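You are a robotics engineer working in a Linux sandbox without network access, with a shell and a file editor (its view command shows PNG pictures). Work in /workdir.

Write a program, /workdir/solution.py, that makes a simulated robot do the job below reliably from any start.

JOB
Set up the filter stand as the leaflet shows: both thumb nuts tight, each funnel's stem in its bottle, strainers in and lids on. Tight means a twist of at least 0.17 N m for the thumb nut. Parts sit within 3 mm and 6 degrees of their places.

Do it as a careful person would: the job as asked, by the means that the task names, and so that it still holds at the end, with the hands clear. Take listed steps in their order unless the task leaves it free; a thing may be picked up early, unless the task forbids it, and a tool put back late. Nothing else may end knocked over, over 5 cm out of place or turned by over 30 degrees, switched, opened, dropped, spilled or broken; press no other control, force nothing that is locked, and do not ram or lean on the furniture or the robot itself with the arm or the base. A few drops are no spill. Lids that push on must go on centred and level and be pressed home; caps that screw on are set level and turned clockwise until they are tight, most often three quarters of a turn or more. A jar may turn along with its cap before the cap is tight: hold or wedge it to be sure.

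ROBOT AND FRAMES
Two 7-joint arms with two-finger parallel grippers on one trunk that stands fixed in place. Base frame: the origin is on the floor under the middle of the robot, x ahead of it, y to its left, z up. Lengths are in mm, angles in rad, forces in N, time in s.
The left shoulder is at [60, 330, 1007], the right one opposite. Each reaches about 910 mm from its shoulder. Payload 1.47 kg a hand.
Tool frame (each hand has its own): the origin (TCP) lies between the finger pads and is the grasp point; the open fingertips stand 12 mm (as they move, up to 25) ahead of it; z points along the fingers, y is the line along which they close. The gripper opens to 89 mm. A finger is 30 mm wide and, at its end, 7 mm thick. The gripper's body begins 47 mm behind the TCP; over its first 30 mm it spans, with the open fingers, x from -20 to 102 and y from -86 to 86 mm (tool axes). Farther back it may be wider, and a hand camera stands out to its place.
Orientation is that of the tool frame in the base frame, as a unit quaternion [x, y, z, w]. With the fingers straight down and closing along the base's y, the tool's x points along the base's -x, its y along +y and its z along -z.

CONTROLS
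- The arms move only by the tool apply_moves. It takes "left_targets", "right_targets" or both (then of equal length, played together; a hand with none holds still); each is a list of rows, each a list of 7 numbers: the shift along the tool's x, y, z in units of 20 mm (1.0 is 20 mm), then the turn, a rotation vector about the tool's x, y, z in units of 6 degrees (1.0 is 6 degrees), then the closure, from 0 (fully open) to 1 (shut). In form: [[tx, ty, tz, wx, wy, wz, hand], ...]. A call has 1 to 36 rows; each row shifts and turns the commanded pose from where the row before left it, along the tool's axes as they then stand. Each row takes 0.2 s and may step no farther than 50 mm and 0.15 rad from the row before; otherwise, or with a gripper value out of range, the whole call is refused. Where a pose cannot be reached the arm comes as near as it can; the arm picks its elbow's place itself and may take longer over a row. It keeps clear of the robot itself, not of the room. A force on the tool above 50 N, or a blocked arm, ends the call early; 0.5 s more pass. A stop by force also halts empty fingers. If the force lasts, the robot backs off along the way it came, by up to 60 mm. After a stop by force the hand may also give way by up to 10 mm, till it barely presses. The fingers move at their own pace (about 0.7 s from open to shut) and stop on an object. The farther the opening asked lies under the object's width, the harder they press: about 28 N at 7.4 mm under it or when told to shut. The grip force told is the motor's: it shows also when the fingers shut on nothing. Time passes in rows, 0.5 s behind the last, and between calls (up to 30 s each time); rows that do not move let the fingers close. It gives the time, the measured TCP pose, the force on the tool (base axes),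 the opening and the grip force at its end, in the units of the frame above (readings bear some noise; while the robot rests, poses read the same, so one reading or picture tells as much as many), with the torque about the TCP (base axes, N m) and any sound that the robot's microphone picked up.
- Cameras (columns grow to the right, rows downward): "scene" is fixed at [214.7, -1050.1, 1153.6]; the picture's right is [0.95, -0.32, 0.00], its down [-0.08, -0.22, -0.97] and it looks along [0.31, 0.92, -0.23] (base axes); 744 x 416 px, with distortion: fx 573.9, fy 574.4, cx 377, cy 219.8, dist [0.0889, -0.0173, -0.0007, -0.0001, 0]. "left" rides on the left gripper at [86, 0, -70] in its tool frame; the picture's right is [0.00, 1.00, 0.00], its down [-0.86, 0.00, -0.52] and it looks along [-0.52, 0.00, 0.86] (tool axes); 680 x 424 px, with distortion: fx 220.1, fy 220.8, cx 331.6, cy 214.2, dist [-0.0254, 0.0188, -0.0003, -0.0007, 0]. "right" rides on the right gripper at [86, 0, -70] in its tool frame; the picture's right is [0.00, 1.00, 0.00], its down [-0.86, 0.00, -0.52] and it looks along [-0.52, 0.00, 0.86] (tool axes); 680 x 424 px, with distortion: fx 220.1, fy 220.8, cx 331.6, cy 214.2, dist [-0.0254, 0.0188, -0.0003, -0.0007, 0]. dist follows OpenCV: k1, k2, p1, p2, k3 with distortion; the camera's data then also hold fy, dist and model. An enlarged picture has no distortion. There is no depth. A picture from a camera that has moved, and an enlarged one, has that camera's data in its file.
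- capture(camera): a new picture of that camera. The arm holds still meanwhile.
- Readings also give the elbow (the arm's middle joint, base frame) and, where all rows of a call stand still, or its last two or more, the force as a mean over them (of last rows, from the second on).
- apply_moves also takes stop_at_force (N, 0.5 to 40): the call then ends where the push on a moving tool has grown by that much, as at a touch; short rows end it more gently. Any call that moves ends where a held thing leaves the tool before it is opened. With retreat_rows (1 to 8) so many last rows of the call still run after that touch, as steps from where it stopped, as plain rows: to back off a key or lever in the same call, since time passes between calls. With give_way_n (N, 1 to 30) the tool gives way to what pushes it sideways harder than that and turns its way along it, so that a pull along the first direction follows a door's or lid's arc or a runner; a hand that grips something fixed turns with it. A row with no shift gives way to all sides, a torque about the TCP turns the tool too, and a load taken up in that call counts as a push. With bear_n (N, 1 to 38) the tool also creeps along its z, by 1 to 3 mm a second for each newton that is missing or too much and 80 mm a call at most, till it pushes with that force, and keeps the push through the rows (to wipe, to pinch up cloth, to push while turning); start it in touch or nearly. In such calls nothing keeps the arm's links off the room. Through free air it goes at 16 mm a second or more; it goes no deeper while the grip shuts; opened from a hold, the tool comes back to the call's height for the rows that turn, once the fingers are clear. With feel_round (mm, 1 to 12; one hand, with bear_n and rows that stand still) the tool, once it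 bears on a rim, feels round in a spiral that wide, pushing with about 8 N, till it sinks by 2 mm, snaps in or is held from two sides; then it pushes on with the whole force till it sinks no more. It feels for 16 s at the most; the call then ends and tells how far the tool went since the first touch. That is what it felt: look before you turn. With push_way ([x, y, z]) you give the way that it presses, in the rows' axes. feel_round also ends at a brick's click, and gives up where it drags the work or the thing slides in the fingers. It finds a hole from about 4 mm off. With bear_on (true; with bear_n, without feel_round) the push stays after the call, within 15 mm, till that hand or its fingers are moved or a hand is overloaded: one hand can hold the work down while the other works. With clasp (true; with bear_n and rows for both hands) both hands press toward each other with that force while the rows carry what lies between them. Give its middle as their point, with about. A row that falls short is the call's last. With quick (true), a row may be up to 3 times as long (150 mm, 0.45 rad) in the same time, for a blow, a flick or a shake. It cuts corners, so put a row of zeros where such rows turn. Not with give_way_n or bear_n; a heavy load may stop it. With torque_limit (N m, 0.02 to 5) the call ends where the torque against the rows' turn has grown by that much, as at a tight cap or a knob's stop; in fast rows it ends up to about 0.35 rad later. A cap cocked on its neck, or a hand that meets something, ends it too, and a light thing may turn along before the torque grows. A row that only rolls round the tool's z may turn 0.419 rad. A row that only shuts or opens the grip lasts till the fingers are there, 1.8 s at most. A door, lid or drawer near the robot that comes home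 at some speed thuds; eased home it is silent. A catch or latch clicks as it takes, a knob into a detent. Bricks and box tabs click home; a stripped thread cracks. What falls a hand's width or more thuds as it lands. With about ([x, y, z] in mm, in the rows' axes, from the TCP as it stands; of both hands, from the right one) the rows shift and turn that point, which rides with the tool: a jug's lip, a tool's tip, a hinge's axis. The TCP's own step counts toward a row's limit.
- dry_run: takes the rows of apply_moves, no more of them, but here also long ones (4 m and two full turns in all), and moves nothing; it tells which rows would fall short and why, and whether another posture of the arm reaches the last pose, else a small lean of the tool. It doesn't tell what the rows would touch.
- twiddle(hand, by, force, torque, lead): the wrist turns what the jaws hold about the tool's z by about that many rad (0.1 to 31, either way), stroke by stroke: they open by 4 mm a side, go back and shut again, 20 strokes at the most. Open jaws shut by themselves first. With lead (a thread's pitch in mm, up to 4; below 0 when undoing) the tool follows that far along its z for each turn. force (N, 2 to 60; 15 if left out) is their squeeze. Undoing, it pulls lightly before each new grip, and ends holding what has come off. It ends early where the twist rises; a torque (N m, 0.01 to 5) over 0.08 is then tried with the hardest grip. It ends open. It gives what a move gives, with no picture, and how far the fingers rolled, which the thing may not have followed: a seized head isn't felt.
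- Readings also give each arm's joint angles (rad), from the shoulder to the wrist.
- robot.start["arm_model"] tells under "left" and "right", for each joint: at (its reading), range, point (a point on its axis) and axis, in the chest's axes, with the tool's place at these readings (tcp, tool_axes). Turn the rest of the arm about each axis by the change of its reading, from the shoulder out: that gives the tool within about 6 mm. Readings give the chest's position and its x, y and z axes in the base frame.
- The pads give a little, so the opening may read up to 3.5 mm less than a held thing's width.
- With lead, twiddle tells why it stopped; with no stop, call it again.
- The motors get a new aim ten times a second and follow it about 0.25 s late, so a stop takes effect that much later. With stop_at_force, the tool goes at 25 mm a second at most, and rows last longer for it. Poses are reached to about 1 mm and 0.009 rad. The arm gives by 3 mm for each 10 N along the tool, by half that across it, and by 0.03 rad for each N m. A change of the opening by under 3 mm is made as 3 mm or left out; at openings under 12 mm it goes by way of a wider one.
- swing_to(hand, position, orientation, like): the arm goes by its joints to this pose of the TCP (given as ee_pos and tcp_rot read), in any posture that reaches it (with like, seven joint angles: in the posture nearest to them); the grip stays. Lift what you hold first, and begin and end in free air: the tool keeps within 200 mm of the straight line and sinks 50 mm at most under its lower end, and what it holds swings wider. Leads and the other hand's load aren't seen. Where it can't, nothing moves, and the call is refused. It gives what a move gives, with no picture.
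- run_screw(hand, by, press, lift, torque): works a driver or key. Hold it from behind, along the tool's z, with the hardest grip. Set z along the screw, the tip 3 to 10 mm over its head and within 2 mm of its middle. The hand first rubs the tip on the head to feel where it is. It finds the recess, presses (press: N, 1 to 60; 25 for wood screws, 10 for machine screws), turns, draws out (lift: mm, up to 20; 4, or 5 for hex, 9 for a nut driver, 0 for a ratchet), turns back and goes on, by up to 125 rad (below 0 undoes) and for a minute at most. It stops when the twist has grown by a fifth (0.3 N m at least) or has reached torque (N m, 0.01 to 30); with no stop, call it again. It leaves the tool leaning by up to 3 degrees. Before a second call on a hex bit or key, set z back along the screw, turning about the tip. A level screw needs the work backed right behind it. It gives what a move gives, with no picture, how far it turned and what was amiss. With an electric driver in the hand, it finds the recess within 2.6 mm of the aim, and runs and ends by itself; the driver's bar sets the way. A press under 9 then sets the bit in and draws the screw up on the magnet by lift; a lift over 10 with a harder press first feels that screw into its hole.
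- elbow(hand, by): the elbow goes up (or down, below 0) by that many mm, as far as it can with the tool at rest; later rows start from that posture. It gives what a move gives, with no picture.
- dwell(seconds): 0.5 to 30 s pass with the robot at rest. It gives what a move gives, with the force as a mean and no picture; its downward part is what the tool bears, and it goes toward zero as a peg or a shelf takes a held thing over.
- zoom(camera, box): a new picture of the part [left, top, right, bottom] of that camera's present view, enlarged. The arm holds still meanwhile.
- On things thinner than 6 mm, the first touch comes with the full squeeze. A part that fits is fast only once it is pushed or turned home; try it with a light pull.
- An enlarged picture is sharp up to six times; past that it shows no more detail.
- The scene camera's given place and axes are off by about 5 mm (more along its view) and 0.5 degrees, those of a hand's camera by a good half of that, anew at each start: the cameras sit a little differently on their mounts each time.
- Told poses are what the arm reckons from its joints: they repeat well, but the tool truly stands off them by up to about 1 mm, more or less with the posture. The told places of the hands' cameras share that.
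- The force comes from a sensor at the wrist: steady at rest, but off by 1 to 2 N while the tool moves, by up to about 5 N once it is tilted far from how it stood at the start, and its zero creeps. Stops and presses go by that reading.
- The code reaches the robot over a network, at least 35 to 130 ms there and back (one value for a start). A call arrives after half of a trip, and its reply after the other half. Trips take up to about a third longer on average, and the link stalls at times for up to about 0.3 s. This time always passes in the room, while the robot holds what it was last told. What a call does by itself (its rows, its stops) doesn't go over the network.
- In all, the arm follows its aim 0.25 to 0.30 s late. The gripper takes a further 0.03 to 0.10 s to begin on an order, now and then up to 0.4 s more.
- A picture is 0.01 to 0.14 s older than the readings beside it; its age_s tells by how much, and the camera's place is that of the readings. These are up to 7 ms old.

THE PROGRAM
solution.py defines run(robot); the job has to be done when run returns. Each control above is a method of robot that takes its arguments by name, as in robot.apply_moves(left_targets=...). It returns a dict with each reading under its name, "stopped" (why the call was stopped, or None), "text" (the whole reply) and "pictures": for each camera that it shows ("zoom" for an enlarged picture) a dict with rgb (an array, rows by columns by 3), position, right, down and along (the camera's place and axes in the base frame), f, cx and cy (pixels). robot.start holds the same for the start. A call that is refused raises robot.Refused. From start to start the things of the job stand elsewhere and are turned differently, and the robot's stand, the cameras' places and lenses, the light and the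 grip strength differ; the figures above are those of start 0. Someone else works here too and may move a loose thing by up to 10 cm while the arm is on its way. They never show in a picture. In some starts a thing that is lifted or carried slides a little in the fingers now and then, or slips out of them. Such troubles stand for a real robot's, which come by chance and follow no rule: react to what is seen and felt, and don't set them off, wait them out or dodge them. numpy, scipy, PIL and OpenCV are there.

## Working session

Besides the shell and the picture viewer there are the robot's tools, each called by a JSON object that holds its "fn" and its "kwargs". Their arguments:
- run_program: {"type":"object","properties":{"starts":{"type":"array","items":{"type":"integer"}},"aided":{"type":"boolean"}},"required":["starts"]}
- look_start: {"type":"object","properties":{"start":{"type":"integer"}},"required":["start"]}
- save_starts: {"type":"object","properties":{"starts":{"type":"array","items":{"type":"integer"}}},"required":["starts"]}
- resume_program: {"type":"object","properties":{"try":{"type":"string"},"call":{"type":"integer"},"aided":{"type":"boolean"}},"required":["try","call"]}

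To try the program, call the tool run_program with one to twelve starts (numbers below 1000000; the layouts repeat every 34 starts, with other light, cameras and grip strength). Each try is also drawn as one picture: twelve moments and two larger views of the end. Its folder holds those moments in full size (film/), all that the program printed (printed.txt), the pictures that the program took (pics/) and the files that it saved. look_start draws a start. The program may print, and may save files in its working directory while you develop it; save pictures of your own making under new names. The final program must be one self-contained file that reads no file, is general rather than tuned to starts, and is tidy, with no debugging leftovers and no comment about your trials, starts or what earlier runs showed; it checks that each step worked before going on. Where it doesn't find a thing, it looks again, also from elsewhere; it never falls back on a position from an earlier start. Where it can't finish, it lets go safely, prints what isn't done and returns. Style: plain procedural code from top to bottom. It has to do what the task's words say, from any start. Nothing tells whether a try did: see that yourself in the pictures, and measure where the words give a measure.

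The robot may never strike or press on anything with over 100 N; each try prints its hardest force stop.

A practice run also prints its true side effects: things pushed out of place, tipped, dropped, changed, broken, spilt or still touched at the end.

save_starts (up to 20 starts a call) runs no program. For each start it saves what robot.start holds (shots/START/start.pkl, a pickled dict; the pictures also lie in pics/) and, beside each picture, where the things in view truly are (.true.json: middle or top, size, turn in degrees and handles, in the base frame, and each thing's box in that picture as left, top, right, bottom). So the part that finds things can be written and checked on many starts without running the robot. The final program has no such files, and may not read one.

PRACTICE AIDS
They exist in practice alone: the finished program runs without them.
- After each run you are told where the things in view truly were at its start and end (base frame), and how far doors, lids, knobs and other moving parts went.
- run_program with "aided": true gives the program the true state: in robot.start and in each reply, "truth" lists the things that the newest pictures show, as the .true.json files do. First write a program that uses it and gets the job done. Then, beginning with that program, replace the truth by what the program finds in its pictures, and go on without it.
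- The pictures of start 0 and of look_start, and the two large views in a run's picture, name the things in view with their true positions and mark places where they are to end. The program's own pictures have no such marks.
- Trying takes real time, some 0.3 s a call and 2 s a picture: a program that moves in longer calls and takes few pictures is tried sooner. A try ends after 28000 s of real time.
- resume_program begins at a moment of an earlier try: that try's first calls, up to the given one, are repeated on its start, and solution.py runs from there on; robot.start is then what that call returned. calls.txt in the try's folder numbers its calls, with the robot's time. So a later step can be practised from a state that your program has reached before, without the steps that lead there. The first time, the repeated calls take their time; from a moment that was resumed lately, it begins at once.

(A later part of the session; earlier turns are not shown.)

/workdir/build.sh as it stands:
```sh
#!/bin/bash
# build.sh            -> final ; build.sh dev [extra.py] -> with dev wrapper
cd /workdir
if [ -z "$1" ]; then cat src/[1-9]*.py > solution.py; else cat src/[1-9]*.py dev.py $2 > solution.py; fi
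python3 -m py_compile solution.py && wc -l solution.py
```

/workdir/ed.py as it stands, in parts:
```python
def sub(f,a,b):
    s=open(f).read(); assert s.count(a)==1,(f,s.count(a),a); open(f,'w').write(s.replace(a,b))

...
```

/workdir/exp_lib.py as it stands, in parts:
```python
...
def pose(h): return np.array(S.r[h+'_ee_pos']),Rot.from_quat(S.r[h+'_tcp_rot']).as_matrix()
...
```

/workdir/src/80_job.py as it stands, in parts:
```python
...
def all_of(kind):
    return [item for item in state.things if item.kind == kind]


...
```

```bash
cd /workdir && cat src/60_look.py src/65_find.py src/70_survey.py
```

```text
# ---------------------------------------------------------------- looking

def hand_view(hand, picture):
    view = make_view(picture, state.correction[hand], width=width_of(hand))
    view.hand, view.tool = hand, view.told @ inverse(state.mount[hand])
    return view


def zoom(hand, box):
    return hand_view(hand, call("zoom", camera=hand, box=[int(value) for value in box])["pictures"]["zoom"])


def close_up(hand, points, margin=8.0):
    """An enlarged picture that takes in the points."""
    lens = state.lens[hand]
    lens.pose = tool_of(hand) @ state.mount[hand] @ state.correction[hand]
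    pixels, depth = project(lens, points)
    size = np.array(lens.rgb.shape[1::-1], float)
    pixels = np.clip(pixels[depth > 10] if (depth > 10).any() else size[None] / 2, 0, size)
    border = margin * lens.fx / max(depth.min(), 80)
    half = size * np.clip(((np.ptp(pixels, axis=0) / 2 + border) / size).max(), 1 / 11, 0.5)
    middle = np.clip((pixels.min(axis=0) + pixels.max(axis=0)) / 2, half, size - half)
    return zoom(hand, (*(middle - half), *(middle + half)))


def look_at(hand, kind, pose, margin=8.0):
    return close_up(hand, carry(pose, part_points(kind)), margin)


def calibrate(hand):
    """Finds how the hand's camera truly sits from its view of the open fingers; tells whether they showed well."""
    state.correction[hand] = np.eye(4)
    edges = FINGER_EDGES.reshape(-1, 3)
    views = [close_up(hand, carry(tool_of(hand), edges * (1, side, 1)), 6) for side in (-1, 1)]
    tool, camera = views[0].tool, views[0].told
    for view in views:
        view.tool = None
    seen, score, _ = fit("fingers", tool, views, free(4, 4, 9, 0, 0.5, 0.5, camera), pivot=carry(tool, (0, 0, 10)),
                         spacing=0.7)
    state.correction[hand] = inverse(camera) @ tool @ inverse(seen) @ camera
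    return score > 0.6

# ---------------------------------------------------------------- finding the parts

# The plan of the table: the x and y of its corner, its cells' size, and its columns (along x) and rows.
CORNER, CELL, CELLS = np.array([270.0, -520.0]), 1.5, (420, 770)

# Colours as (green / the table's green, red / green, blue / green).
COLOURS = {"base": (0.5, 0.8, 1.22), "rack": (0.8, 1.2, 0.76), "bridge": (1.15, 1.0, 0.98), "lid": (0.32, 2.8, 0.98),
           "bottle": (0.44, 1.42, 0.66), "funnel": (0.62, 0.95, 1.0), "strainer": (0.32, 0.96, 1.02),
           "nut": (0.38, 1.0, 1.0)}

# The heights above the table at which a part may stand, the height and radii of its ring, and where its colour is.
RINGS = {"lid": ((0,), 9.5, (27,), 18), "bottle": ((0,), 92, (10.5,), 15), "funnel": ((0, 10), 82, (27, 24), 9),
         "strainer": ((0, 38), 51, (27, 23.2), 9), "nut": ((26, 0), 13, (12.2,), 8),
         "bridge": ((0, 5, 10), 12, (24,), 27)}


def tint_of(view):
    """The picture's log colours against the table's, and a fourth channel that is 0 where the gripper is."""
    if view.tint is None:
        pixels = view.rgb[::6, ::6].reshape(-1, 3).astype(np.float32) + 3
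        light = pixels.mean(axis=1)
        table = (np.ptp(pixels, axis=1) < 0.22 * light) & (light > np.percentile(light, 35))
        tint = np.log((view.rgb.astype(np.float32) + 3) / np.median(pixels[table] if table.any() else pixels, axis=0))
        rows, columns = np.mgrid[4:tint.shape[0]:8, 4:tint.shape[1]:8]
        rays = np.stack([(columns - view.cx) / view.fx, (rows - view.cy) / view.fy, np.ones(rows.shape)], axis=-1)
        clear = in_sight(view, carry(view.pose, 400 * rays.reshape(-1, 3))) | (rows.ravel() < 8)
        clear = cv2.resize(clear.reshape(rows.shape).astype(np.float32), tint.shape[1::-1]) > 0.99
        view.tint = np.dstack([tint, clear]).astype(np.float32)
    return view.tint


def from_above(views, z):
    """The level at height z as the pictures show it: its mean colour, and the edges on which they agree."""
    colour, edges = np.zeros((*CELLS[::-1], 3), np.float32), np.zeros(CELLS[::-1], np.complex64)
    count = np.zeros(CELLS[::-1], np.float32)
    level = np.array([[CELL, 0, CORNER[0]], [0, CELL, CORNER[1]], [0, 0, z], [0, 0, 1]])
    for view in views:
        lens = np.array([[view.fx, 0, view.cx], [0, view.fy, view.cy], [0, 0, 1]])
        plan = cv2.warpPerspective(tint_of(view), lens @ inverse(view.pose)[:3] @ level, CELLS,
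                                   flags=cv2.INTER_LINEAR | cv2.WARP_INVERSE_MAP)
        seen = cv2.erode((plan[..., 3] > 0.99).astype(np.uint8), np.ones((3, 3)))
        left, top, width, height = cv2.boundingRect(seen)
        if width and height:
            part = np.s_[top:top + height, left:left + width]
            plan, seen = plan[part][..., :3], seen[part]
            slope = cv2.Scharr(plan, cv2.CV_32F, 1, 0) + 1j * cv2.Scharr(plan, cv2.CV_32F, 0, 1)
            doubled = (slope ** 2).sum(axis=2)
            edges[part] += seen * doubled / (abs(doubled) + 2.0)
            colour[part] += seen[..., None] * plan
            count[part] += seen
    return colour / np.maximum(count, 1)[..., None], edges / (count + 0.3)


def likeness(kind, colour):
    """From 0 to 1, how near log colours are to a part's own."""
    red, green, blue = np.moveaxis(colour, -1, 0)
    off = (np.stack([green, red - green, blue - green], axis=-1) - np.log(COLOURS[kind]).astype(np.float32))
    return np.exp(-0.5 * norm(off / np.float32((0.3, 0.3 if kind == "lid" else 0.11, 0.15))) ** 2)


def along_ring(image, radius, edges=False):
    """For each cell, the mean of a plan along a ring round it, or how well its edges follow that ring."""
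    steps = np.arange(-int(radius / CELL) - 3, int(radius / CELL) + 4) * CELL
    spot = steps[None] + 1j * steps[:, None]
    ring = np.exp(-0.5 * (abs(spot) - radius) ** 2)
    ring /= ring.sum()
    if not edges:
        return cv2.filter2D(image, -1, ring)
    ring = ring * np.exp(2j * np.angle(spot))
    return cv2.filter2D(image.real.copy(), -1, ring.real) + cv2.filter2D(image.imag.copy(), -1, ring.imag)


def ring_spots(kind, views):
    """Poses at which the pictures show a part's ring in its colour, the clearest first."""
    feet, height, radii, tinted = RINGS[kind]
    spots = []
    for foot in feet:
        colour, edges = from_above(views, TABLE + foot + height)
        score = (np.mean([along_ring(edges, radius, edges=True) for radius in radii], axis=0)
                 * np.sqrt(np.maximum(along_ring(likeness(kind, colour), tinted), 0)))
        for row, column in zip(*np.nonzero((score == ndimage.maximum_filter(score, 15)) & (score > 0.08))):
            spots.append((score[row, column], upright(*(CORNER + CELL * np.array([column, row])), TABLE + foot)))
    return sorted(spots, key=lambda spot: -spot[0])


def patch_spots(kind, views):
    """Poses that the large patches of a part's colour give, the largest first."""
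    colour, _ = from_above(views, TABLE + height_of(kind))
    mask = cv2.morphologyEx((likeness(kind, colour) > 0.35).astype(np.uint8), cv2.MORPH_OPEN, np.ones((5, 5)))
    full = 4 * SHAPES[kind][0].a[0] * SHAPES[kind][0].b[0] / CELL ** 2
    spots = []
    for contour in cv2.findContours(mask, cv2.RETR_EXTERNAL, cv2.CHAIN_APPROX_SIMPLE)[0]:
        middle, (length, width), angle = cv2.minAreaRect(contour)
        if length * width > 0.45 * full:
            yaw = (angle + 90 * (length < width)) * DEG
            spots.append((min(length * width / full, 1), upright(*(CORNER + CELL * np.array(middle)), TABLE, yaw)))
    return sorted(spots, key=lambda spot: -spot[0])


def bridge_spots(views):
    """Poses that pairs of rings give which lie as far apart as the bridge's holes."""
    spots = []
    for (first, a), (second, b) in itertools.combinations(ring_spots("bridge", views)[:30], 2):
        x, y, z = (a - b)[:3, 3]
        if abs(np.hypot(x, y) - 2 * BOTTLE_X) < 5 and abs(z) < 6:
            spots.append((np.sqrt(first * second), upright(*(a + b)[:3, 3] / 2, np.arctan2(y, x))))
    return sorted(spots, key=lambda spot: -spot[0])


def best_views(kind, pose, views, count=3):
    """The pictures that show a part at this pose most nearly whole and from above."""
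    points = carry(pose, part_points(kind))
    ranks = [in_sight(view, points).mean() - norm((view.pose - pose)[:2, 3]) / 2000 for view in views]
    return [views[i] for i in np.argsort(ranks)[::-1][:count] if ranks[i] > 0.4]


def find(kind, views, count, known):
    """Up to so many parts of a kind that the pictures show apart from the known things, the surest first."""
    if kind in ("base", "rack"):
        spots, freedom = patch_spots(kind, views), free(16, 16, yaw=7)
    elif kind == "bridge":
        spots, freedom = bridge_spots(views), None
    else:
        spots, freedom = ring_spots(kind, views), free(3, 3)
    solid = [item for item in known if item.kind not in ("rack", "block")]
    for rack in (item for item in known if item.kind == "rack" and kind in ("funnel", "strainer")):
        spots = [(clearness, pose) for clearness, pose in spots
                 if (gap_to(rack, pose[None, :3, 3] * (1, 1, 0) + (TABLE + 40) * UP) < 0) == (pose[2, 3] > TABLE)]
    found, tried = [], []
    for clearness, pose in spots:
        top = carry(pose, [(0, 0, height_of(kind))])
        taken = any(gap_to(item, top * (1, 1, 0) + item.pose[2, 3] * UP + 0.9 * height_of(item.kind) * UP) < 5
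                    for item in solid)
        again = any(norm((pose - other)[:3, 3]) < 8 for other in tried)
        if taken or again or len(tried) >= count + 4 or (found and clearness < 0.3 * spots[0][0]):
            continue
        tried.append(pose)
        ways = free(4, 4, 6, 18, 5, 3, pose) if freedom is None else freedom
        pose, score, _ = fit(kind, pose, best_views(kind, pose, views), ways, solid, spacing=3.0)
        if score > SURE[kind]:
            found.append((score * np.sqrt(clearness), thing(kind, pose)))
    parts = []
    for _, part in sorted(found, key=lambda pair: -pair[0]):
        if all(norm((part.pose - other.pose)[:2, 3]) > 22 for other in parts):
            parts.append(part)
    return parts[:count]


def find_posts(nuts, views):
    """The block and its posts, which stand in a row beside the two nuts."""
    x, y, _ = (nuts[0].pose - nuts[-1].pose)[:3, 3] if nuts else (0, 0, 0)
    options = []
    for yaw in np.arctan2(y, x) + np.array([0, np.pi]) if abs(np.hypot(x, y) - 60) < 5 else ():
        block = upright(*(nuts[0].pose + nuts[1].pose)[:2, 3] / 2, TABLE, yaw) @ frame((0, 25, 0))
        for nut in nuts:
            nut.pose = upright(*nut.pose[:3, 3], yaw)
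        poses = [block @ frame((side * 30, 22, 6)) for side in (-1, 1)]
        fits = [fit("post", pose, best_views("post", pose, views), free(2, 2), spacing=3.0) for pose in poses]
        posts = [thing("post", pose) for pose, score, _ in fits if score > SURE["post"]]
        options.append((sum(score for _, score, _ in fits), [thing("block", block)] + posts))
    return max(options, key=lambda option: option[0])[1] if options else []


# The share of its outline that has to lie on edges for a part to count as seen.
SURE = {"base": 0.25, "rack": 0.2, "bridge": 0.22, "lid": 0.25, "bottle": 0.22, "funnel": 0.15, "strainer": 0.15,
        "nut": 0.28, "post": 0.2}

# ---------------------------------------------------------------- looking over the table

LOOKOUTS = (("left", 420, 100), ("left", 630, 120), ("left", 630, 320), ("left", 420, 320),
            ("right", 420, -130), ("right", 630, -90), ("right", 630, -310), ("right", 420, -330))
COUNTS = {"base": 1, "rack": 1, "bridge": 1, "lid": 2, "bottle": 2, "strainer": 2, "funnel": 2, "nut": 2, "post": 2}


def look_down(hand, x, y, again=False):
    """Two pictures of the table under a lookout; looking again, from a little aside."""
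    spot = np.array([x + 50 * again, y - 40 * again, 1060.0])
    state.closure[hand] = 0.0
    travel(hand, tool_pose(spot, 0.5 * bearing(hand, spot), 28 * DEG))
    if hand not in state.calibrated and calibrate(hand):
        state.calibrated.add(hand)
    return [zoom(hand, (170, top, 510, top + 212)) for top in (10, 110)]


def survey():
    """Finds the stand's parts and what holds them."""
    views = []
    for again in (False, True):
        for lookout in LOOKOUTS:
            views += look_down(*lookout, again)
        for view in views:
            view.pose = view.told @ state.correction[view.hand]
        things = []
        for kind in COUNTS:
            nuts = [item for item in things if item.kind == "nut"]
            things += find_posts(nuts, views) if kind == "post" else find(kind, views, COUNTS[kind], things)
        missing = [kind for kind in COUNTS if sum(item.kind == kind for item in things) < COUNTS[kind]]
        if not missing and len(state.calibrated) == 2:
            break
    if set(missing) - {"rack"}:
        raise Trouble("not found: " + ", ".join(missing))
    state.things, state.surveyed = things, True


def search_for(part):
    """Finds a part that is not where it was: first from the lookouts near that place, then from all."""
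    known = [item for item in state.things if item is not part]
    lookouts = sorted(LOOKOUTS, key=lambda lookout: norm(lookout[1:] - part.pose[:2, 3] + (80, 0)))
    views = []
    for again, (number, lookout) in itertools.product((False, True), enumerate(lookouts)):
        views += look_down(*lookout, again)
        found = find(part.kind, views, 1, known) if number % 2 else None
        if found:
            part.pose = found[0].pose
            return
    raise Trouble(f"the {part.kind} is not found")
```

```bash
cd /workdir && cat src/80_job.py src/90_run.py dev.py t11.py lib.py
```

```text
# ---------------------------------------------------------------- moving a part to its place

def all_of(kind):
    return [item for item in state.things if item.kind == kind]


def placed_at(kind, side):
    return next(item for item in all_of(kind) if item.placed and item.side == side)


def refit(item, views, freedoms, pivot=None):
    """Brings a thing's pose up to date, with ever more freedom until it shows well; tells whether it did."""
    others = [other for other in state.things if other is not item]
    best = None
    for freedom in freedoms:
        pose, score, length = fit(item.kind, item.pose, views, freedom, others, pivot,
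                                  spacing=1.0 if item.kind in ("nut", "post") else 2.0)
        if best is None or score > 1.15 * best[0]:
            best = score, pose
        if best[0] > 1.7 * SURE[item.kind]:
            break
    if best[0] > SURE[item.kind]:
        item.pose = best[1]
    return best[0] > SURE[item.kind]


def seen_loose(hand, part):
    """Looks at a part that is about to be taken."""
    if part.kind == "bridge":
        freedoms = [free(4, 4, 2, 3, 2, 1.5, part.pose)]
    elif lean_of(part.pose) > 2 * DEG:
        freedoms = [free(4, 4, 2, 4, 4)]
    else:
        freedoms = [free(5, 5, yaw=2 * (part.kind == "post"))]
    return refit(part, [look_at(hand, part.kind, part.pose)], freedoms)


def seat_of(kind, side):
    """Where a part belongs, going by the part on which it rests."""
    base = all_of("base")[0].pose
    if kind in ("bottle", "post"):
        return base @ frame((side * BOTTLE_X, 0, 18) if kind == "bottle" else (side * POST_X, 0, 6))
    if kind in ("bridge", "nut"):
        studs = [carry(placed_at("post", end).pose, (0, 0, 170)) for end in (-1, 1)]
        x, y, _ = studs[1] - studs[0]
        if kind == "nut":
            return upright(*studs[side > 0][:2], TABLE + 164.5, yaw_of(base))
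        return upright(*(studs[0] + studs[1])[:2] / 2, TABLE + 152.5, np.arctan2(y, x))
    if kind == "funnel":
        bridge = all_of("bridge")[0].pose
        holes = carry(bridge, [(-BOTTLE_X, 0, 0), (BOTTLE_X, 0, 0)])
        hole = holes[norm(holes - seat_of("bottle", side)[:3, 3]).argmin()]
        return upright(*hole[:2], TABLE + 96.5, yaw_of(base))
    under = placed_at("funnel" if kind == "strainer" else "strainer", side)
    return upright(*carry(under.pose, (0, 0, height_of(under.kind)))[:2],
                   TABLE + (140 if kind == "strainer" else 185), yaw_of(base))


def look_at_seat(hand, kind, side):
    """Measures anew the parts on which a part is to rest."""
    seat = seat_of(kind, side)
    if kind in ("bottle", "post"):
        base = all_of("base")[0]
        spot = seat[:3, 3] + ENTRY[kind] * UP
        view = close_up(hand, spot + 42 * np.array([(1, 0, 0), (-1, 0, 0), (0, 1, 0), (0, -1, 0)]))
        seen = refit(base, [view], [free(3, 3, yaw=0.6), free(10, 10, yaw=4)], pivot=spot)
    elif kind == "bridge":
        seen = all([look_at_stud(hand, placed_at("post", end), 4) for end in (-1, 1)])
    elif kind == "nut":
        seen = look_at_stud(hand, placed_at("post", side), 4)
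    else:
        under = all_of("bridge")[0] if kind == "funnel" else placed_at("funnel" if kind == "strainer" else "strainer", side)
        top = np.r_[seat[:2, 3], under.pose[2, 3] + height_of(under.kind)]
        view = close_up(hand, top + 36 * np.array([(1, 0, 0), (-1, 0, 0), (0, 1, 0), (0, -1, 0)]))
        yaw = 0.6 * (kind == "funnel")
        seen = refit(under, [view], [free(3, 3, yaw=yaw), free(8, 8, yaw=3 * yaw)], pivot=top)
    if not seen:
        raise Trouble(f"the place for the {kind} is not seen")


def look_at_stud(hand, post, reach):
    view = close_up(hand, carry(post.pose, [(0, 0, 140), (0, 0, 170)]), 14)
    return refit(post, [view], [free(reach, reach), free(8, 8)])


def take(part, side):
    """Grips a part and draws it up; gives the hand, and the tool's pose at the part's place."""
    kind, width = part.kind, GRIPS[part.kind][0]
    for _ in range(4):
        choice, pick, place = choose_grip(part, seat_of(kind, side))
        hand, planned = choice[0], part.pose
        state.closure[hand] = closure_for(width + 16)
        travel(hand, within_reach(hand, shifted(pick, (rise_over(kind) + 25) * UP), 633))
        if not seen_loose(hand, part):
            search_for(part)
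        elif norm((part.pose - planned)[:3, 3]) < 7:
            break
    else:
        raise Trouble(f"the {kind} is not where it was seen")
    grip = inverse(planned) @ pick
    slide(hand, shifted(part.pose @ grip, (rise_over(kind) + 6) * UP))
    if drive(hand, steps_to(state.aim[hand], part.pose @ grip, 5) + [part.pose @ grip], stop_at_force=6):
        part.failed.append(choice)
        raise Trouble(f"the fingers met something on their way to the {kind}")
    if not seen_loose(hand, part):
        raise Trouble(f"the {kind} is not between the fingers")
    if norm(((part.pose @ grip) - tool_of(hand))[:2, 3]) > 0.7:
        settle(hand, part.pose @ grip, tolerance=0.7)
    set_opening(hand, width + 3, *[width - 9] * 3)
    if abs(width_of(hand) - width + 1) > 3.5:
        part.failed.append(choice)
        raise Trouble(f"the fingers did not shut on the {kind}")
    part.in_hand = inverse(tool_of(hand)) @ part.pose
    part.in_hand = shifted(part.in_hand, (0, -carry(part.in_hand, (0, 0, GRIPS[kind][1] + 6))[1], 0))
    part.taken_at, state.held[hand] = tool_of(hand), part
    slide(hand, shifted(state.aim[hand], draw_out(part) * UP), 10)
    return hand, place


def look_in_hand(hand, part):
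    """Measures how a part sits in the fingers."""
    tool = tool_of(hand)
    part.pose = tool @ part.in_hand
    freedoms = [free(2, 0.7, 2, 1, 2, 1 * (part.kind == "bridge"), tool), free(7, 1, 12, 2, 14, 2, tool)]
    if not refit(part, [look_at(hand, part.kind, part.pose, 10)], freedoms, carry(tool, (0, 0, 12))):
        raise Trouble(f"the {part.kind} is not seen in the fingers")
    part.in_hand = inverse(tool) @ part.pose


def tool_at_seat(part, side, near):
    """The tool's pose that puts the held part in its seat, turned as nearly like the given pose as may be."""
    seat = seat_of(part.kind, side)
    turn = wrap(yaw_of(near @ part.in_hand) - yaw_of(seat))
    step = {"post": np.pi / 2, "bridge": np.pi}.get(part.kind)
    return seat @ frame(turn=(np.round(turn / step) * step if step else turn) * UP) @ inverse(part.in_hand)


def insert(hand, part, side, place):
    """Takes a held part to its seat and lowers it in; where it lands too high, looks again and aims a little aside."""
    kind, entry = part.kind, ENTRY[part.kind]
    for aside in ((0, 0), (0, 0), (1, 0), (-1, 0), (0, 1), (0, -1), (2, 0), (-2, 0)):
        hover = shifted(place, (entry + 26) * UP) @ frame((0, 46 * (kind == "bridge"), 0))
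        travel(hand, within_reach(hand, hover, 633))
        look_in_hand(hand, part)
        look_at_seat(hand, kind, side)
        place = tool_at_seat(part, side, place)
        aim = shifted(place, carry(upright(0, 0, 0, heading_of(place)), (*aside, 0)))
        if kind == "bridge":
            slide(hand, shifted(aim, (entry + 12) * UP))
        settle(hand, shifted(aim, (entry + 4) * UP), part.in_hand[:3, 3])
        low = 5.5 if kind == "nut" else -4
        near = shifted(aim, min(entry, 20) * UP)
        poses = steps_to(state.aim[hand], near, 5 if entry > 30 else 2) + steps_to(near, shifted(aim, low * UP), 2)
        drive(hand, poses + poses[-1:], stop_at_force=6 if kind == "nut" else 10)
        part.pose = tool_of(hand) @ part.in_hand
        if (tool_of(hand) - place)[2, 3] < (entry - 1.8 if kind == "nut" else 2.8):
            return
        slide(hand, shifted(tool_of(hand), ((place - tool_of(hand))[2, 3] + entry + 6) * UP), 8)
    raise Trouble(f"the {kind} does not go into its place")


def let_go(hand, part):
    """Opens the fingers without moving the part, and draws them up clear of it."""
    slide(hand, tool_of(hand))
    state.held[hand] = None
    set_opening(hand, *[GRIPS[part.kind][0] + 9] * 3)
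    slide(hand, shifted(state.aim[hand], (rise_over(part.kind) + 6) * UP), 10)


def sits_well(hand, part, side):
    """Looks whether a part that was let go is in its seat."""
    slide(hand, within_reach(hand, shifted(state.aim[hand], 20 * UP), 633))
    seat = seat_of(part.kind, side)
    part.pose = upright(*part.pose[:2, 3], seat[2, 3], yaw_of(part.pose))
    freedoms = [free(2, 2, yaw=0.5 * (part.kind == "bridge")), free(5, 5, 8, 6, 6, 2 * (part.kind == "bridge"))]
    return (refit(part, [look_at(hand, part.kind, part.pose)], freedoms)
            and abs((part.pose - seat)[2, 3]) < 2.5 and lean_of(part.pose) < 4 * DEG)


def screw_down(hand, nut):
    """Turns a nut that sits on the tip of its stud until it is tight."""
    state.held[hand] = None
    if lean_of(tool_of(hand) @ np.diag([1, -1, -1, 1])) > 2.5 * DEG:
        return screw_by_strokes(hand, nut)
    for _ in range(7):
        stopped = call("twiddle", hand=hand, by=31.0, force=15, torque=0.25, lead=1.25)["stopped"]
        state.aim[hand], state.closure[hand] = tool_of(hand), closure_for(width_of(hand))
        if stopped:
            break
    if "torque" not in (stopped or ""):
        raise Trouble(f"the nut did not come tight: {stopped}")


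def screw_by_strokes(hand, nut):
    raise Trouble("later")


def mount(kind, side):
    """Puts a part of this kind in its place, with new tries where a step fails."""
    seat = seat_of(kind, side)
    part = min((item for item in all_of(kind) if not item.placed), key=lambda item: norm((item.pose - seat)[:2, 3]))
    for _ in range(5):
        try:
            hand, place = take(part, side)
            insert(hand, part, side, place)
            if kind == "nut":
                screw_down(hand, part)
            let_go(hand, part)
            if sits_well(hand, part, side):
                part.placed, part.side = True, side
                return
            print(f"The {kind} does not sit well.")
        except Trouble as trouble:
            print(f"With a {kind}: {trouble}.")
            free_hands()
    raise Trouble(f"a {kind} could not be put in its place")


def free_hands():
    """Puts back what a hand holds, and draws the open fingers up."""
    hand = state.busy
    part = hand and state.held[hand]
    if part:
        place = part.taken_at
        travel(hand, within_reach(hand, shifted(place, 80 * UP), 633))
        drive(hand, steps_to(state.aim[hand], shifted(place, -UP), 3), stop_at_force=5)
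        part.pose = tool_of(hand) @ part.in_hand
        let_go(hand, part)
    elif hand:
        set_opening(hand, *[max(width_of(hand), 88.8 * (1 - state.closure[hand])) + 6] * 2)
        slide(hand, within_reach(hand, shifted(state.aim[hand], 60 * UP), 633), 10)

# ---------------------------------------------------------------- the job

def begin(robot):
    start = robot.start
    state.robot, state.reading, state.model = robot, start, start["arm_model"]
    state.chest = np.array(start["chest position"], float)
    state.aim = {hand: tool_of(hand) for hand in HANDS}
    state.closure, state.held = dict.fromkeys(HANDS, 0.0), dict.fromkeys(HANDS)
    state.correction, state.calibrated = {hand: np.eye(4) for hand in HANDS}, set()
    state.lens = {hand: make_view(start["pictures"][hand], np.eye(4)) for hand in HANDS}
    state.mount = {hand: inverse(tool_of(hand)) @ state.lens[hand].told for hand in HANDS}
    state.things, state.busy, state.surveyed = [], "right", False


def run(robot):
    begin(robot)
    steps = [(kind, order) for kind in ("bottle", "post", "bridge", "nut", "funnel", "strainer", "lid")
             for order in (1, -1)[:COUNTS[kind]]]
    try:
        survey()
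        far = np.sign(all_of("base")[0].pose[0, 0]) or 1
        while steps:
            mount(steps[0][0], steps[0][1] * far)
            steps.pop(0)
        print("The filter stand is set up.")
    except (Trouble, robot.Refused) as trouble:
        print(f"Stopped: {trouble}. Not done: {', '.join(kind for kind, _ in steps)}.")
    if state.busy:
        park(state.busy)


# ======== development wrapper
import pickle as _pk, time as _tm, os as _os, sys as _sys, copy as _cp, traceback as _tb
LOG=[]; VERBOSE=[True]; EXTRA={'survey':[]}; SHORT=[]
np.set_printoptions(suppress=True,linewidth=250,precision=2)
_out=open('trace.txt','w'); _print=print
def trace(*a): _print(*a,file=_out,flush=True)
def print(*a): trace('!!',*a); _print('@%d'%getattr(state,'n',0),*a)
def pstr(p): return '%s r%s'%(p[:3,3].round(2),(turn_of(p)/DEG).round(2))
_call=call
def call(control,**k):
    r=_call(control,**k); state.n=getattr(state,'n',0)+1
    ex=[l for l in r['text'].split('\n') if not l.startswith(('left_','right_','time','chest','left joints','right joints','stops so','hardest'))]
    if control not in('zoom','capture'):
        h=k.get('hand') or ('left' if 'left_targets' in k else 'right' if 'right_targets' in k else state.busy or 'right')
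        fn=[f.name for f in _tb.extract_stack()[:-1] if f.name not in('drive','glide','slide','<listcomp>')][-1]
        trace('   #%d %.0fs %s %s'%(state.n,r['time'],fn,h[0]),len(k.get(h+'_targets',[])),r[h+'_ee_pos'],'F',r[h+'_force'],'T',r[h+'_torque'],'w',r[h+'_gripper_width'],r[h+'_gripper_force'],'Ey',int(r[h+'_elbow'][1]),'J',np.round(r[h+'_joint angles'][3:],2),ex or '')
    return r
_make_view=make_view
def make_view(*a,**k):
    v=_make_view(*a,**k); v.n=getattr(state,'n',0); return v
_fit=fit
def fit(kind,pose,views,freedom,others=(),pivot=None,spacing=2.0):
    r=_fit(kind,pose,views,freedom,others,pivot,spacing)
    if not views: return r
    LOG.append(dict(kind=kind,start=pose,views=views,freedom=np.array(freedom),others=[SimpleNamespace(kind=o.kind,pose=o.pose.copy()) for o in others],k=dict(pivot=pivot,spacing=spacing),result=r))
    fn=[f.name for f in _tb.extract_stack()[:-1] if f.name not in('refit','<listcomp>')][-1]
    trace('  fit%d @%d'%(len(LOG)-1,views[-1].n),fn,kind,pstr(r[0]),'d',(r[0]-pose)[:3,3].round(1),'s %.2f n %d'%r[1:])
    return r
_look_down=look_down
def look_down(*a,**k):
    v=_look_down(*a,**k); EXTRA['survey']+=v; return v
_choose=choose_grip
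def choose_grip(part,goal):
    t=_tm.time(); r=_choose(part,goal); trace(' grip',r[0][0],'tilt %.0f along %d'%(r[0][1]/DEG,r[0][2]),'head %.0f %.0f'%(heading_of(r[1])/DEG,heading_of(r[2])/DEG),'%.1fs'%(_tm.time()-t)); return r
_lih=look_in_hand
def look_in_hand(hand,part):
    a=part.in_hand; _lih(hand,part); D=part.in_hand@inverse(a); trace(' inhand',(carry(D,(0,0,12))-(0,0,12)).round(2),(turn_of(D)/DEG).round(2))
_insert=insert
def insert(hand,part,side,place):
    _insert(hand,part,side,place); trace(' depth',(part.pose-seat_of(part.kind,side))[:3,3].round(2))
def checkpoint(tag):
    d={k:v for k,v in vars(state).items() if k not in('robot','reading','lens')}
    d['lens']={h:SimpleNamespace(**{**vars(v),'rgb':v.rgb.shape}) for h,v in state.lens.items()}
    CK[state.n]=_pk.dumps((tag,d))
CK={}
def restore(robot,run,n):
    import glob
    tag,d=_pk.loads(_pk.load(open(glob.glob('/workdir/runs/%s*/ck.pkl'%run)[0],'rb'))[n])
    vars(state).update(d); state.robot=robot; state.reading=robot.start
    for v in state.lens.values(): v.rgb=np.zeros(v.rgb,np.uint8)
    return tag
_mount=mount
def mount(kind,side):
    trace('=====',kind,side,'@%d'%state.n); checkpoint(('mount',kind,side)); _mount(kind,side)
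_screw=screw_down
def screw_down(hand,nut,*a):
    trace('== screw @%d'%state.n); checkpoint(('screw',hand,*a)); _screw(hand,nut,*a)
def dump():
    vs={id(v):v for e in LOG for v in e['views']}
    for l in EXTRA.values():
        if isinstance(l,list): vs.update({id(v):v for v in l if hasattr(v,'rgb')})
    for v in vs.values():
        v.slopes=None; v.tint=None
        if v.rgb.ndim==3: v.rgb=cv2.imencode('.jpg',v.rgb,[1,95,cv2.IMWRITE_JPEG_SAMPLING_FACTOR,cv2.IMWRITE_JPEG_SAMPLING_FACTOR_444])[1].ravel()
    _pk.dump((LOG,EXTRA),open('log.pkl','wb')); _pk.dump(CK,open('ck.pkl','wb'))
NAMES={'filter stand base':'base','funnel bridge':'bridge','square post':'post','catch bottle':'bottle','plastic funnel':'funnel','cone strainer':'strainer','strainer lid':'lid','thumb nut':'nut','funnel rack':'rack'}
def true_things(tr):
    return [thing(NAMES[t['name']],upright(t['centre'][0],t['centre'][1],t['foot_top_z'][0],t['yaw']*DEG)) for t in tr if t['name'] in NAMES]
_run=run
def run(robot):
    try: _run(robot)
    finally: dump()
# offline grip planning on all layouts
exec(open('/workdir/lib.py').read())
from tr import truth
import sys
exec(open('dev.py').read().split('NAMES=')[1].split('_run=')[0].join(['NAMES=','']))
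for s in eval(sys.argv[1]):
    begin(SimpleNamespace(start=pickle.load(open('shots/%d/start.pkl'%s,'rb'))))
    T=truth(s); T=T if isinstance(T,list) else list(T.values()); state.things=true_things(T)
    far=np.sign(all_of('base')[0].pose[0,0]) or 1; out=[]; t0=time.time()
    for kind in ("bottle", "post", "bridge", "nut", "funnel", "strainer", "lid"):
        for o in (1,-1)[:COUNTS[kind]]:
            try:
                side=o*far; seat=seat_of(kind,side); c=[i for i in all_of(kind) if not i.placed]
                part=min(c,key=lambda item: norm((item.pose - seat)[:2, 3])) if c else thing(kind,seat)
                if not c: state.things.append(part); out.append(kind[:2]+':?')
                else:
                    ch,pick,place=choose_grip(part,seat); out.append('%s:%s%d%s'%(kind[:2],ch[0][0],round(ch[1]/DEG),'/%d'%ch[2] if ch[2] else ''))
            except Trouble as e: out.append(kind+':FAIL')
            part.pose=seat; part.placed=True; part.side=side
    print(s,*out,'%.0fs'%(time.time()-t0),flush=True)
import glob
for _f in sorted(glob.glob('/workdir/src/[1-9]*.py'))+['/workdir/dbg.py']: exec(compile(open(_f).read(),_f,'exec'))
```

```bash
cd /workdir && cat ed.py dbg.py sf.py tr.py && python3 - <<'E'
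from ed import *
sub('src/80_job.py','studs[side > 0][:2]','studs[(side + 1) // 2][:2]')
sub('src/90_run.py','far = np.sign(all_of("base")[0].pose[0, 0]) or 1','far = 1 if all_of("base")[0].pose[0, 0] > 0 else -1')
sub('t11.py',"far=np.sign(all_of('base')[0].pose[0,0]) or 1","far=1 if all_of('base')[0].pose[0,0]>0 else -1")
E
(python3 t11.py "range(0,34,2)" > /tmp/a.txt 2>&1 &  python3 t11.py "range(1,34,2)" > /tmp/b.txt 2>&1; wait); sort -n /tmp/a.txt /tmp/b.txt
```

```text
def sub(f,a,b):
    s=open(f).read(); assert s.count(a)==1,(f,s.count(a),a); open(f,'w').write(s.replace(a,b))

def cut(f,a,b,new):
    s=open(f).read(); assert s.count(a)==1,(a,s.count(a)); i=s.index(a); j=s.index(b,i) if b else len(s); open(f,'w').write(s[:i]+new+s[j:])
import pickle,glob,time
def draw(view,items,sc=1.0,txt=''):
    im=cv2.resize(view.rgb[...,::-1].copy(),None,fx=sc,fy=sc,interpolation=cv2.INTER_AREA if sc<1 else cv2.INTER_CUBIC)
    for kind,pose,*o in items:
        P,_=outline(kind,carry(inverse(pose),view.pose[:3,3]),1.5); P=carry(pose,P)
        s=in_sight(view,P,o[0] if o else ()); uv,_=project(view,P)
        for (u,v),k in zip((uv+0.5)*sc-0.5,s):
            if abs(u)<5000 and abs(v)<5000: cv2.circle(im,(int(round(u*8)),int(round(v*8))),6,(0,255,0) if k else (0,0,255),-1,cv2.LINE_AA,3)
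    cv2.putText(im,txt,(3,14),0,0.45,(0,0,0),3);cv2.putText(im,txt,(3,14),0,0.45,(0,255,255),1)
    return im
def sheet(ims,cols,name='v/a.png'):
    h=max(i.shape[0] for i in ims); w=max(i.shape[1] for i in ims)
    M=np.zeros(((len(ims)+cols-1)//cols*h,cols*w,3),np.uint8)
    for k,i in enumerate(ims): M[k//cols*h:k//cols*h+i.shape[0],k%cols*w:k%cols*w+i.shape[1]]=i
    cv2.imwrite(name,M)
def pstr(p): return '%s r%s'%(p[:3,3].round(2),(turn_of(p)/DEG).round(2))
def oldview(p,corr=None):
    h=p['hand']; t=frame(p['read'][h+'_ee_pos']); t[:3,:3]=Rotation.from_quat(p['read'][h+'_tcp_rot']).as_matrix()
    return make_view(p,np.eye(4) if corr is None else corr,t,p['read'][h+'_gripper_width'])
np.set_printoptions(suppress=True,linewidth=200)
def load(run):
    LOG,EXTRA=pickle.load(open((glob.glob('/workdir/runs/%s/log.pkl'%run)+glob.glob('/workdir/runs/%s*/log.pkl'%run))[0],'rb'))
    vs=[v for e in LOG for v in e['views']]+[v for l in EXTRA.values() if isinstance(l,list) for v in l if hasattr(v,'rgb')]
    for v in vs:
        if v.rgb.ndim==1: v.rgb=cv2.imdecode(v.rgb,1)
    return LOG,EXTRA
# sf.py run cols scale idx...  (idx 'r12' = raw)
from lib import *
import sys
LOG,_=load(sys.argv[1]); ims=[]
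for a in sys.argv[4:]:
    e=LOG[int(a.lstrip('r'))]
    ims.append(draw(e['views'][-1],[] if a[0]=='r' else [(e['kind'],e['result'][0],e['others'])],float(sys.argv[3]),'%s %s %.2f'%(a,e['kind'],e['result'][1])))
sheet(ims,int(sys.argv[2]))
import json,pickle,numpy as np
def truth(s):
    T={}
    for c in ['scene','left','right']:
        for t in json.load(open(f'shots/{s%34}/pics/000_{c}.true.json'))['things']:
            T[(t['name'],tuple(t['centre']))]=t
    return [T[k] for k in sorted(T)]
0 bo:r0 bo:r0 po:r32 po:r16 br:r0 nu:r16 nu:r0 fu:l16 fu:l24 st:l8 st:l16 li:r8 li:l16 4s
1 bo:r16 bo:r0 po:r24 po:r0 br:r8 nu:r32 nu:r0 fu:r24 fu:r8 st:l32 st:l16 li:r16 li:l16 4s
2 bo:l0 bo:r0 po:l16 po:r0 br:l0 nu:l0 nu:r0 fu:l0 fu:l0 st:l8 st:l0 li:l0 li:l0 3s
3 bo:l0 bo:r0 po:l16 po:r0 br:l0 nu:l0 nu:r0 fu:l8 fu:l8 st:l8 st:l8 li:l8 li:l8 4s
4 bo:r0 bo:r0 po:r8 po:r0 br:r0 nu:r16 nu:r0 fu:l8 fu:r0 st:l16 st:l16 li:r8 li:r8 4s
5 bo:r0 bo:l0 po:r0 po:r0 br:l0 nu:r0 nu:r0 fu:l16 fu:l0 st:l8 st:l16 li:l8 li:l0 3s
6 bo:r0 bo:r0 po:r0 po:r16 br:l0 nu:r0 nu:l16 fu:l8 fu:l0 st:l0 st:l24 li:l0 li:l0 3s
7 bo:r24 bo:l16 po:l56 po:r16 br:l16 nu:r40 nu:r32 fu:l24 fu:l16 st:l24 st:l24 li:l24 li:l8 4s
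8 bo:r0 bo:r32 po:r8 po:r8 br:r8 nu:r0 nu:r16 fu:l24 fu:l16 st:l16 st:l16 li:r8 li:l8 4s
9 bo:r0 bo:r0 po:r0 po:r0 br:l0 nu:r0 nu:r0 fu:l16 fu:l8 st:l8 st:l0 li:l8 li:l0 3s
10 bo:l8 bo:l0 po:l24 po:r16 br:l0 nu:l8 nu:r24 fu:l0 fu:l16 st:l0 st:l0 li:l0 li:l0 4s
11 bo:r0 bo:r0 po:r0 po:r0 br:l0 nu:r0 nu:r0 fu:l8 fu:l0 st:r8 st:l0 li:r0 li:l0 4s
12 bo:r24 bo:r8 po:r56 po:r8 br:r40 nu:r48 nu:r0 fu:r40 fu:l32 st:l24 st:l24 li:l24 li:r24 4s
13 bo:l16 bo:r8 po:r32 po:r0 br:r8 nu:r40 nu:r0 fu:r24 fu:l32 st:l24 st:l24 li:r16 li:r32 4s
14 bo:r0 bo:l0 po:r8 po:r24 br:l0 nu:r0 nu:r24 fu:l0 fu:l0 st:l0 st:l0 li:l0 li:l0 4s
15 bo:r0 bo:r0 po:r32 po:r8 br:r0 nu:r0 nu:r0 fu:r16 fu:l24 st:l16 st:l16 li:r0 li:r16 4s
16 bo:r8 bo:r0 po:r32 po:r8 br:r16 nu:r40 nu:r0 fu:r24 fu:l32 st:l24 st:r8 li:l16 li:r8 4s
17 bo:r8 bo:r8 po:r8 po:r16 br:l16 nu:r0 nu:r24 fu:l24 fu:l8 st:r16 st:l8 li:r16 li:l8 5s
18 bo:r16 bo:r0 po:l32 po:r0 br:l0 nu:l16 nu:r0 fu:l8 fu:l16 st:l8 st:l0 li:l8 li:l0 4s
19 bo:r0 bo:l0 po:r8 po:r8 br:r0 nu:r0 nu:r0 fu:l24 fu:l8 st:r0 st:r0 li:r24 li:l8 4s
20 bo:l0 bo:r0 po:l32 po:r8 br:l0 nu:l16 nu:r0 fu:l8 fu:l8 st:l0 st:l0 li:l0 li:l0 4s
21 bo:r0 bo:r0 po:r16 po:r0 br:l16 nu:r24 nu:r0 fu:l32 fu:l16 st:r16 st:l16 li:l24 li:l8 4s
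22 bo:r0 bo:r0 po:r16 po:r0 br:r0 nu:r24 nu:r0 fu:r24 fu:r8 st:r8 st:l24 li:r8 li:l16 3s
23 bo:r0 bo:r0 po:r0 po:r0 br:r0 nu:r0 nu:r0 fu:l0 fu:l0 st:l8 st:l0 li:r0 li:l0 4s
24 bo:l8 bo:r8 po:r32 po:r16 br:l8 nu:l40 nu:r0 fu:l16 fu:l8 st:l16 st:l16 li:l16 li:l0 3s
25 bo:r24 bo:r0 po:r16 po:r0 br:r0 nu:r24 nu:r0 fu:l16 fu:l24 st:l16 st:r8 li:r8 li:l16 4s
26 bo:r16 bo:r0 po:r8 po:r0 br:r0 nu:r0 nu:r0 fu:l8 fu:l8 st:l16 st:l8 li:l0 li:l0 4s
27 bo:r0 bo:r0 po:r8 po:r8 br:r0 nu:r16 nu:r0 fu:r8 fu:l16 st:r8 st:l8 li:r0 li:l8 4s
28 bo:l0 bo:l0 po:l16 po:r8 br:l0 nu:l0 nu:l0 fu:l0 fu:l16 st:l0 st:l0 li:l0 li:l0 3s
29 bo:l16 bo:r0 po:r32 po:r16 br:l0 nu:l16 nu:r0 fu:l0 fu:l0 st:l0 st:l0 li:l0 li:l24 4s
30 bo:r0 bo:r0 po:r16 po:r16 br:l0 nu:r0 nu:r16 fu:l16 fu:l8 st:l8 st:l40 li:l8 li:l0 4s
31 bo:r16 bo:r0 po:r32 po:r16 br:r16 nu:r40 nu:r0 fu:l24 fu:l16 st:l24 st:l16 li:r16 li:r8 5s
32 bo:r8 bo:l24 po:r8 po:r24 br:l40 nu:r24 nu:r32 fu:l40 fu:l32 st:r16 st:r24 li:r16 li:r24 5s
33 bo:l0 bo:r0 po:l32 po:r0 br:r0 nu:l16 nu:r0 fu:l0 fu:l0 st:l0 st:l0 li:l0 li:r8 5s
```

```bash
cd /workdir && ./build.sh dev
```

```text
1385 solution.py
```

{"fn": "run_program", "kwargs": {"starts": [23]}}

```text
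start 23: the program ran to its end; ended at 662 s after 249 calls; force stops 0; side effects: none; picture: runs/009_start23/film.png
truly, at the start (base frame, mm): filter stand base middle [552.0, -13.0, 752.0], turned -89.0 degrees; funnel bridge middle [403.0, -43.0, 755.0], turned -100.0 degrees; square post middle [629.0, -211.0, 831.0], turned -62.0 degrees; catch bottle middle [415.0, -240.0, 786.0], turned 20.0 degrees; plastic funnel middle [604.0, 279.0, 791.0], turned -90.0 degrees; cone strainer middle [480.0, 410.0, 765.0], turned 40.0 degrees; strainer lid middle [396.0, 364.0, 754.0], turned -94.0 degrees; square post middle [657.0, -264.0, 831.0], turned -62.0 degrees; catch bottle middle [503.0, -175.0, 786.0], turned -93.0 degrees; plastic funnel middle [687.0, 125.0, 781.0], turned 3.0 degrees; cone strainer middle [672.0, 43.0, 765.0], turned 57.0 degrees; strainer lid middle [386.0, 175.0, 754.0], turned -174.0 degrees; thumb nut middle [588.0, -232.0, 772.0], turned -62.0 degrees; thumb nut middle [615.0, -286.0, 772.0], turned -62.0 degrees; funnel rack middle [564.0, 238.0, 779.0], turned -90.0 degrees; post block middle [624.0, -247.0, 756.0], turned -62.0 degrees
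truly, at the end (base frame, mm): filter stand base middle [552.0, -13.0, 752.0], turned -89.0 degrees; funnel bridge middle [553.0, -12.0, 899.0], turned -89.0 degrees; square post middle [553.0, -101.0, 831.0], turned -91.0 degrees; catch bottle middle [553.0, 24.0, 804.0], turned 50.0 degrees; plastic funnel middle [606.0, 278.0, 791.0], turned -90.0 degrees; cone strainer middle [480.0, 410.0, 765.0], turned 40.0 degrees; strainer lid middle [396.0, 364.0, 754.0], turned -94.0 degrees; square post middle [551.0, 75.0, 831.0], turned -1.0 degrees; catch bottle middle [553.0, -48.0, 804.0], turned -152.0 degrees; plastic funnel middle [737.0, 169.0, 781.0], turned -99.0 degrees; cone strainer middle [672.0, 43.0, 765.0], turned 57.0 degrees; strainer lid middle [386.0, 175.0, 754.0], turned -174.0 degrees; thumb nut middle [553.0, -100.0, 911.0], turned -48.0 degrees; thumb nut middle [551.0, 75.0, 911.0], turned -43.0 degrees; funnel rack middle [565.0, 238.0, 779.0], turned -90.0 degrees; citrus feed bottle middle [575.0, -455.0, 795.0], turned -90.0 degrees
@211 With a funnel: the fingers did not shut on the funnel.
@220 With a funnel: the fingers did not shut on the funnel.
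@228 With a funnel: the fingers did not shut on the funnel.
@237 With a funnel: the fingers did not shut on the funnel.
@246 With a funnel: the fingers did not shut on the funnel.
@248 Stopped: a funnel could not be put in its place. Not done: funnel, funnel, strainer, strainer, lid, lid.
```

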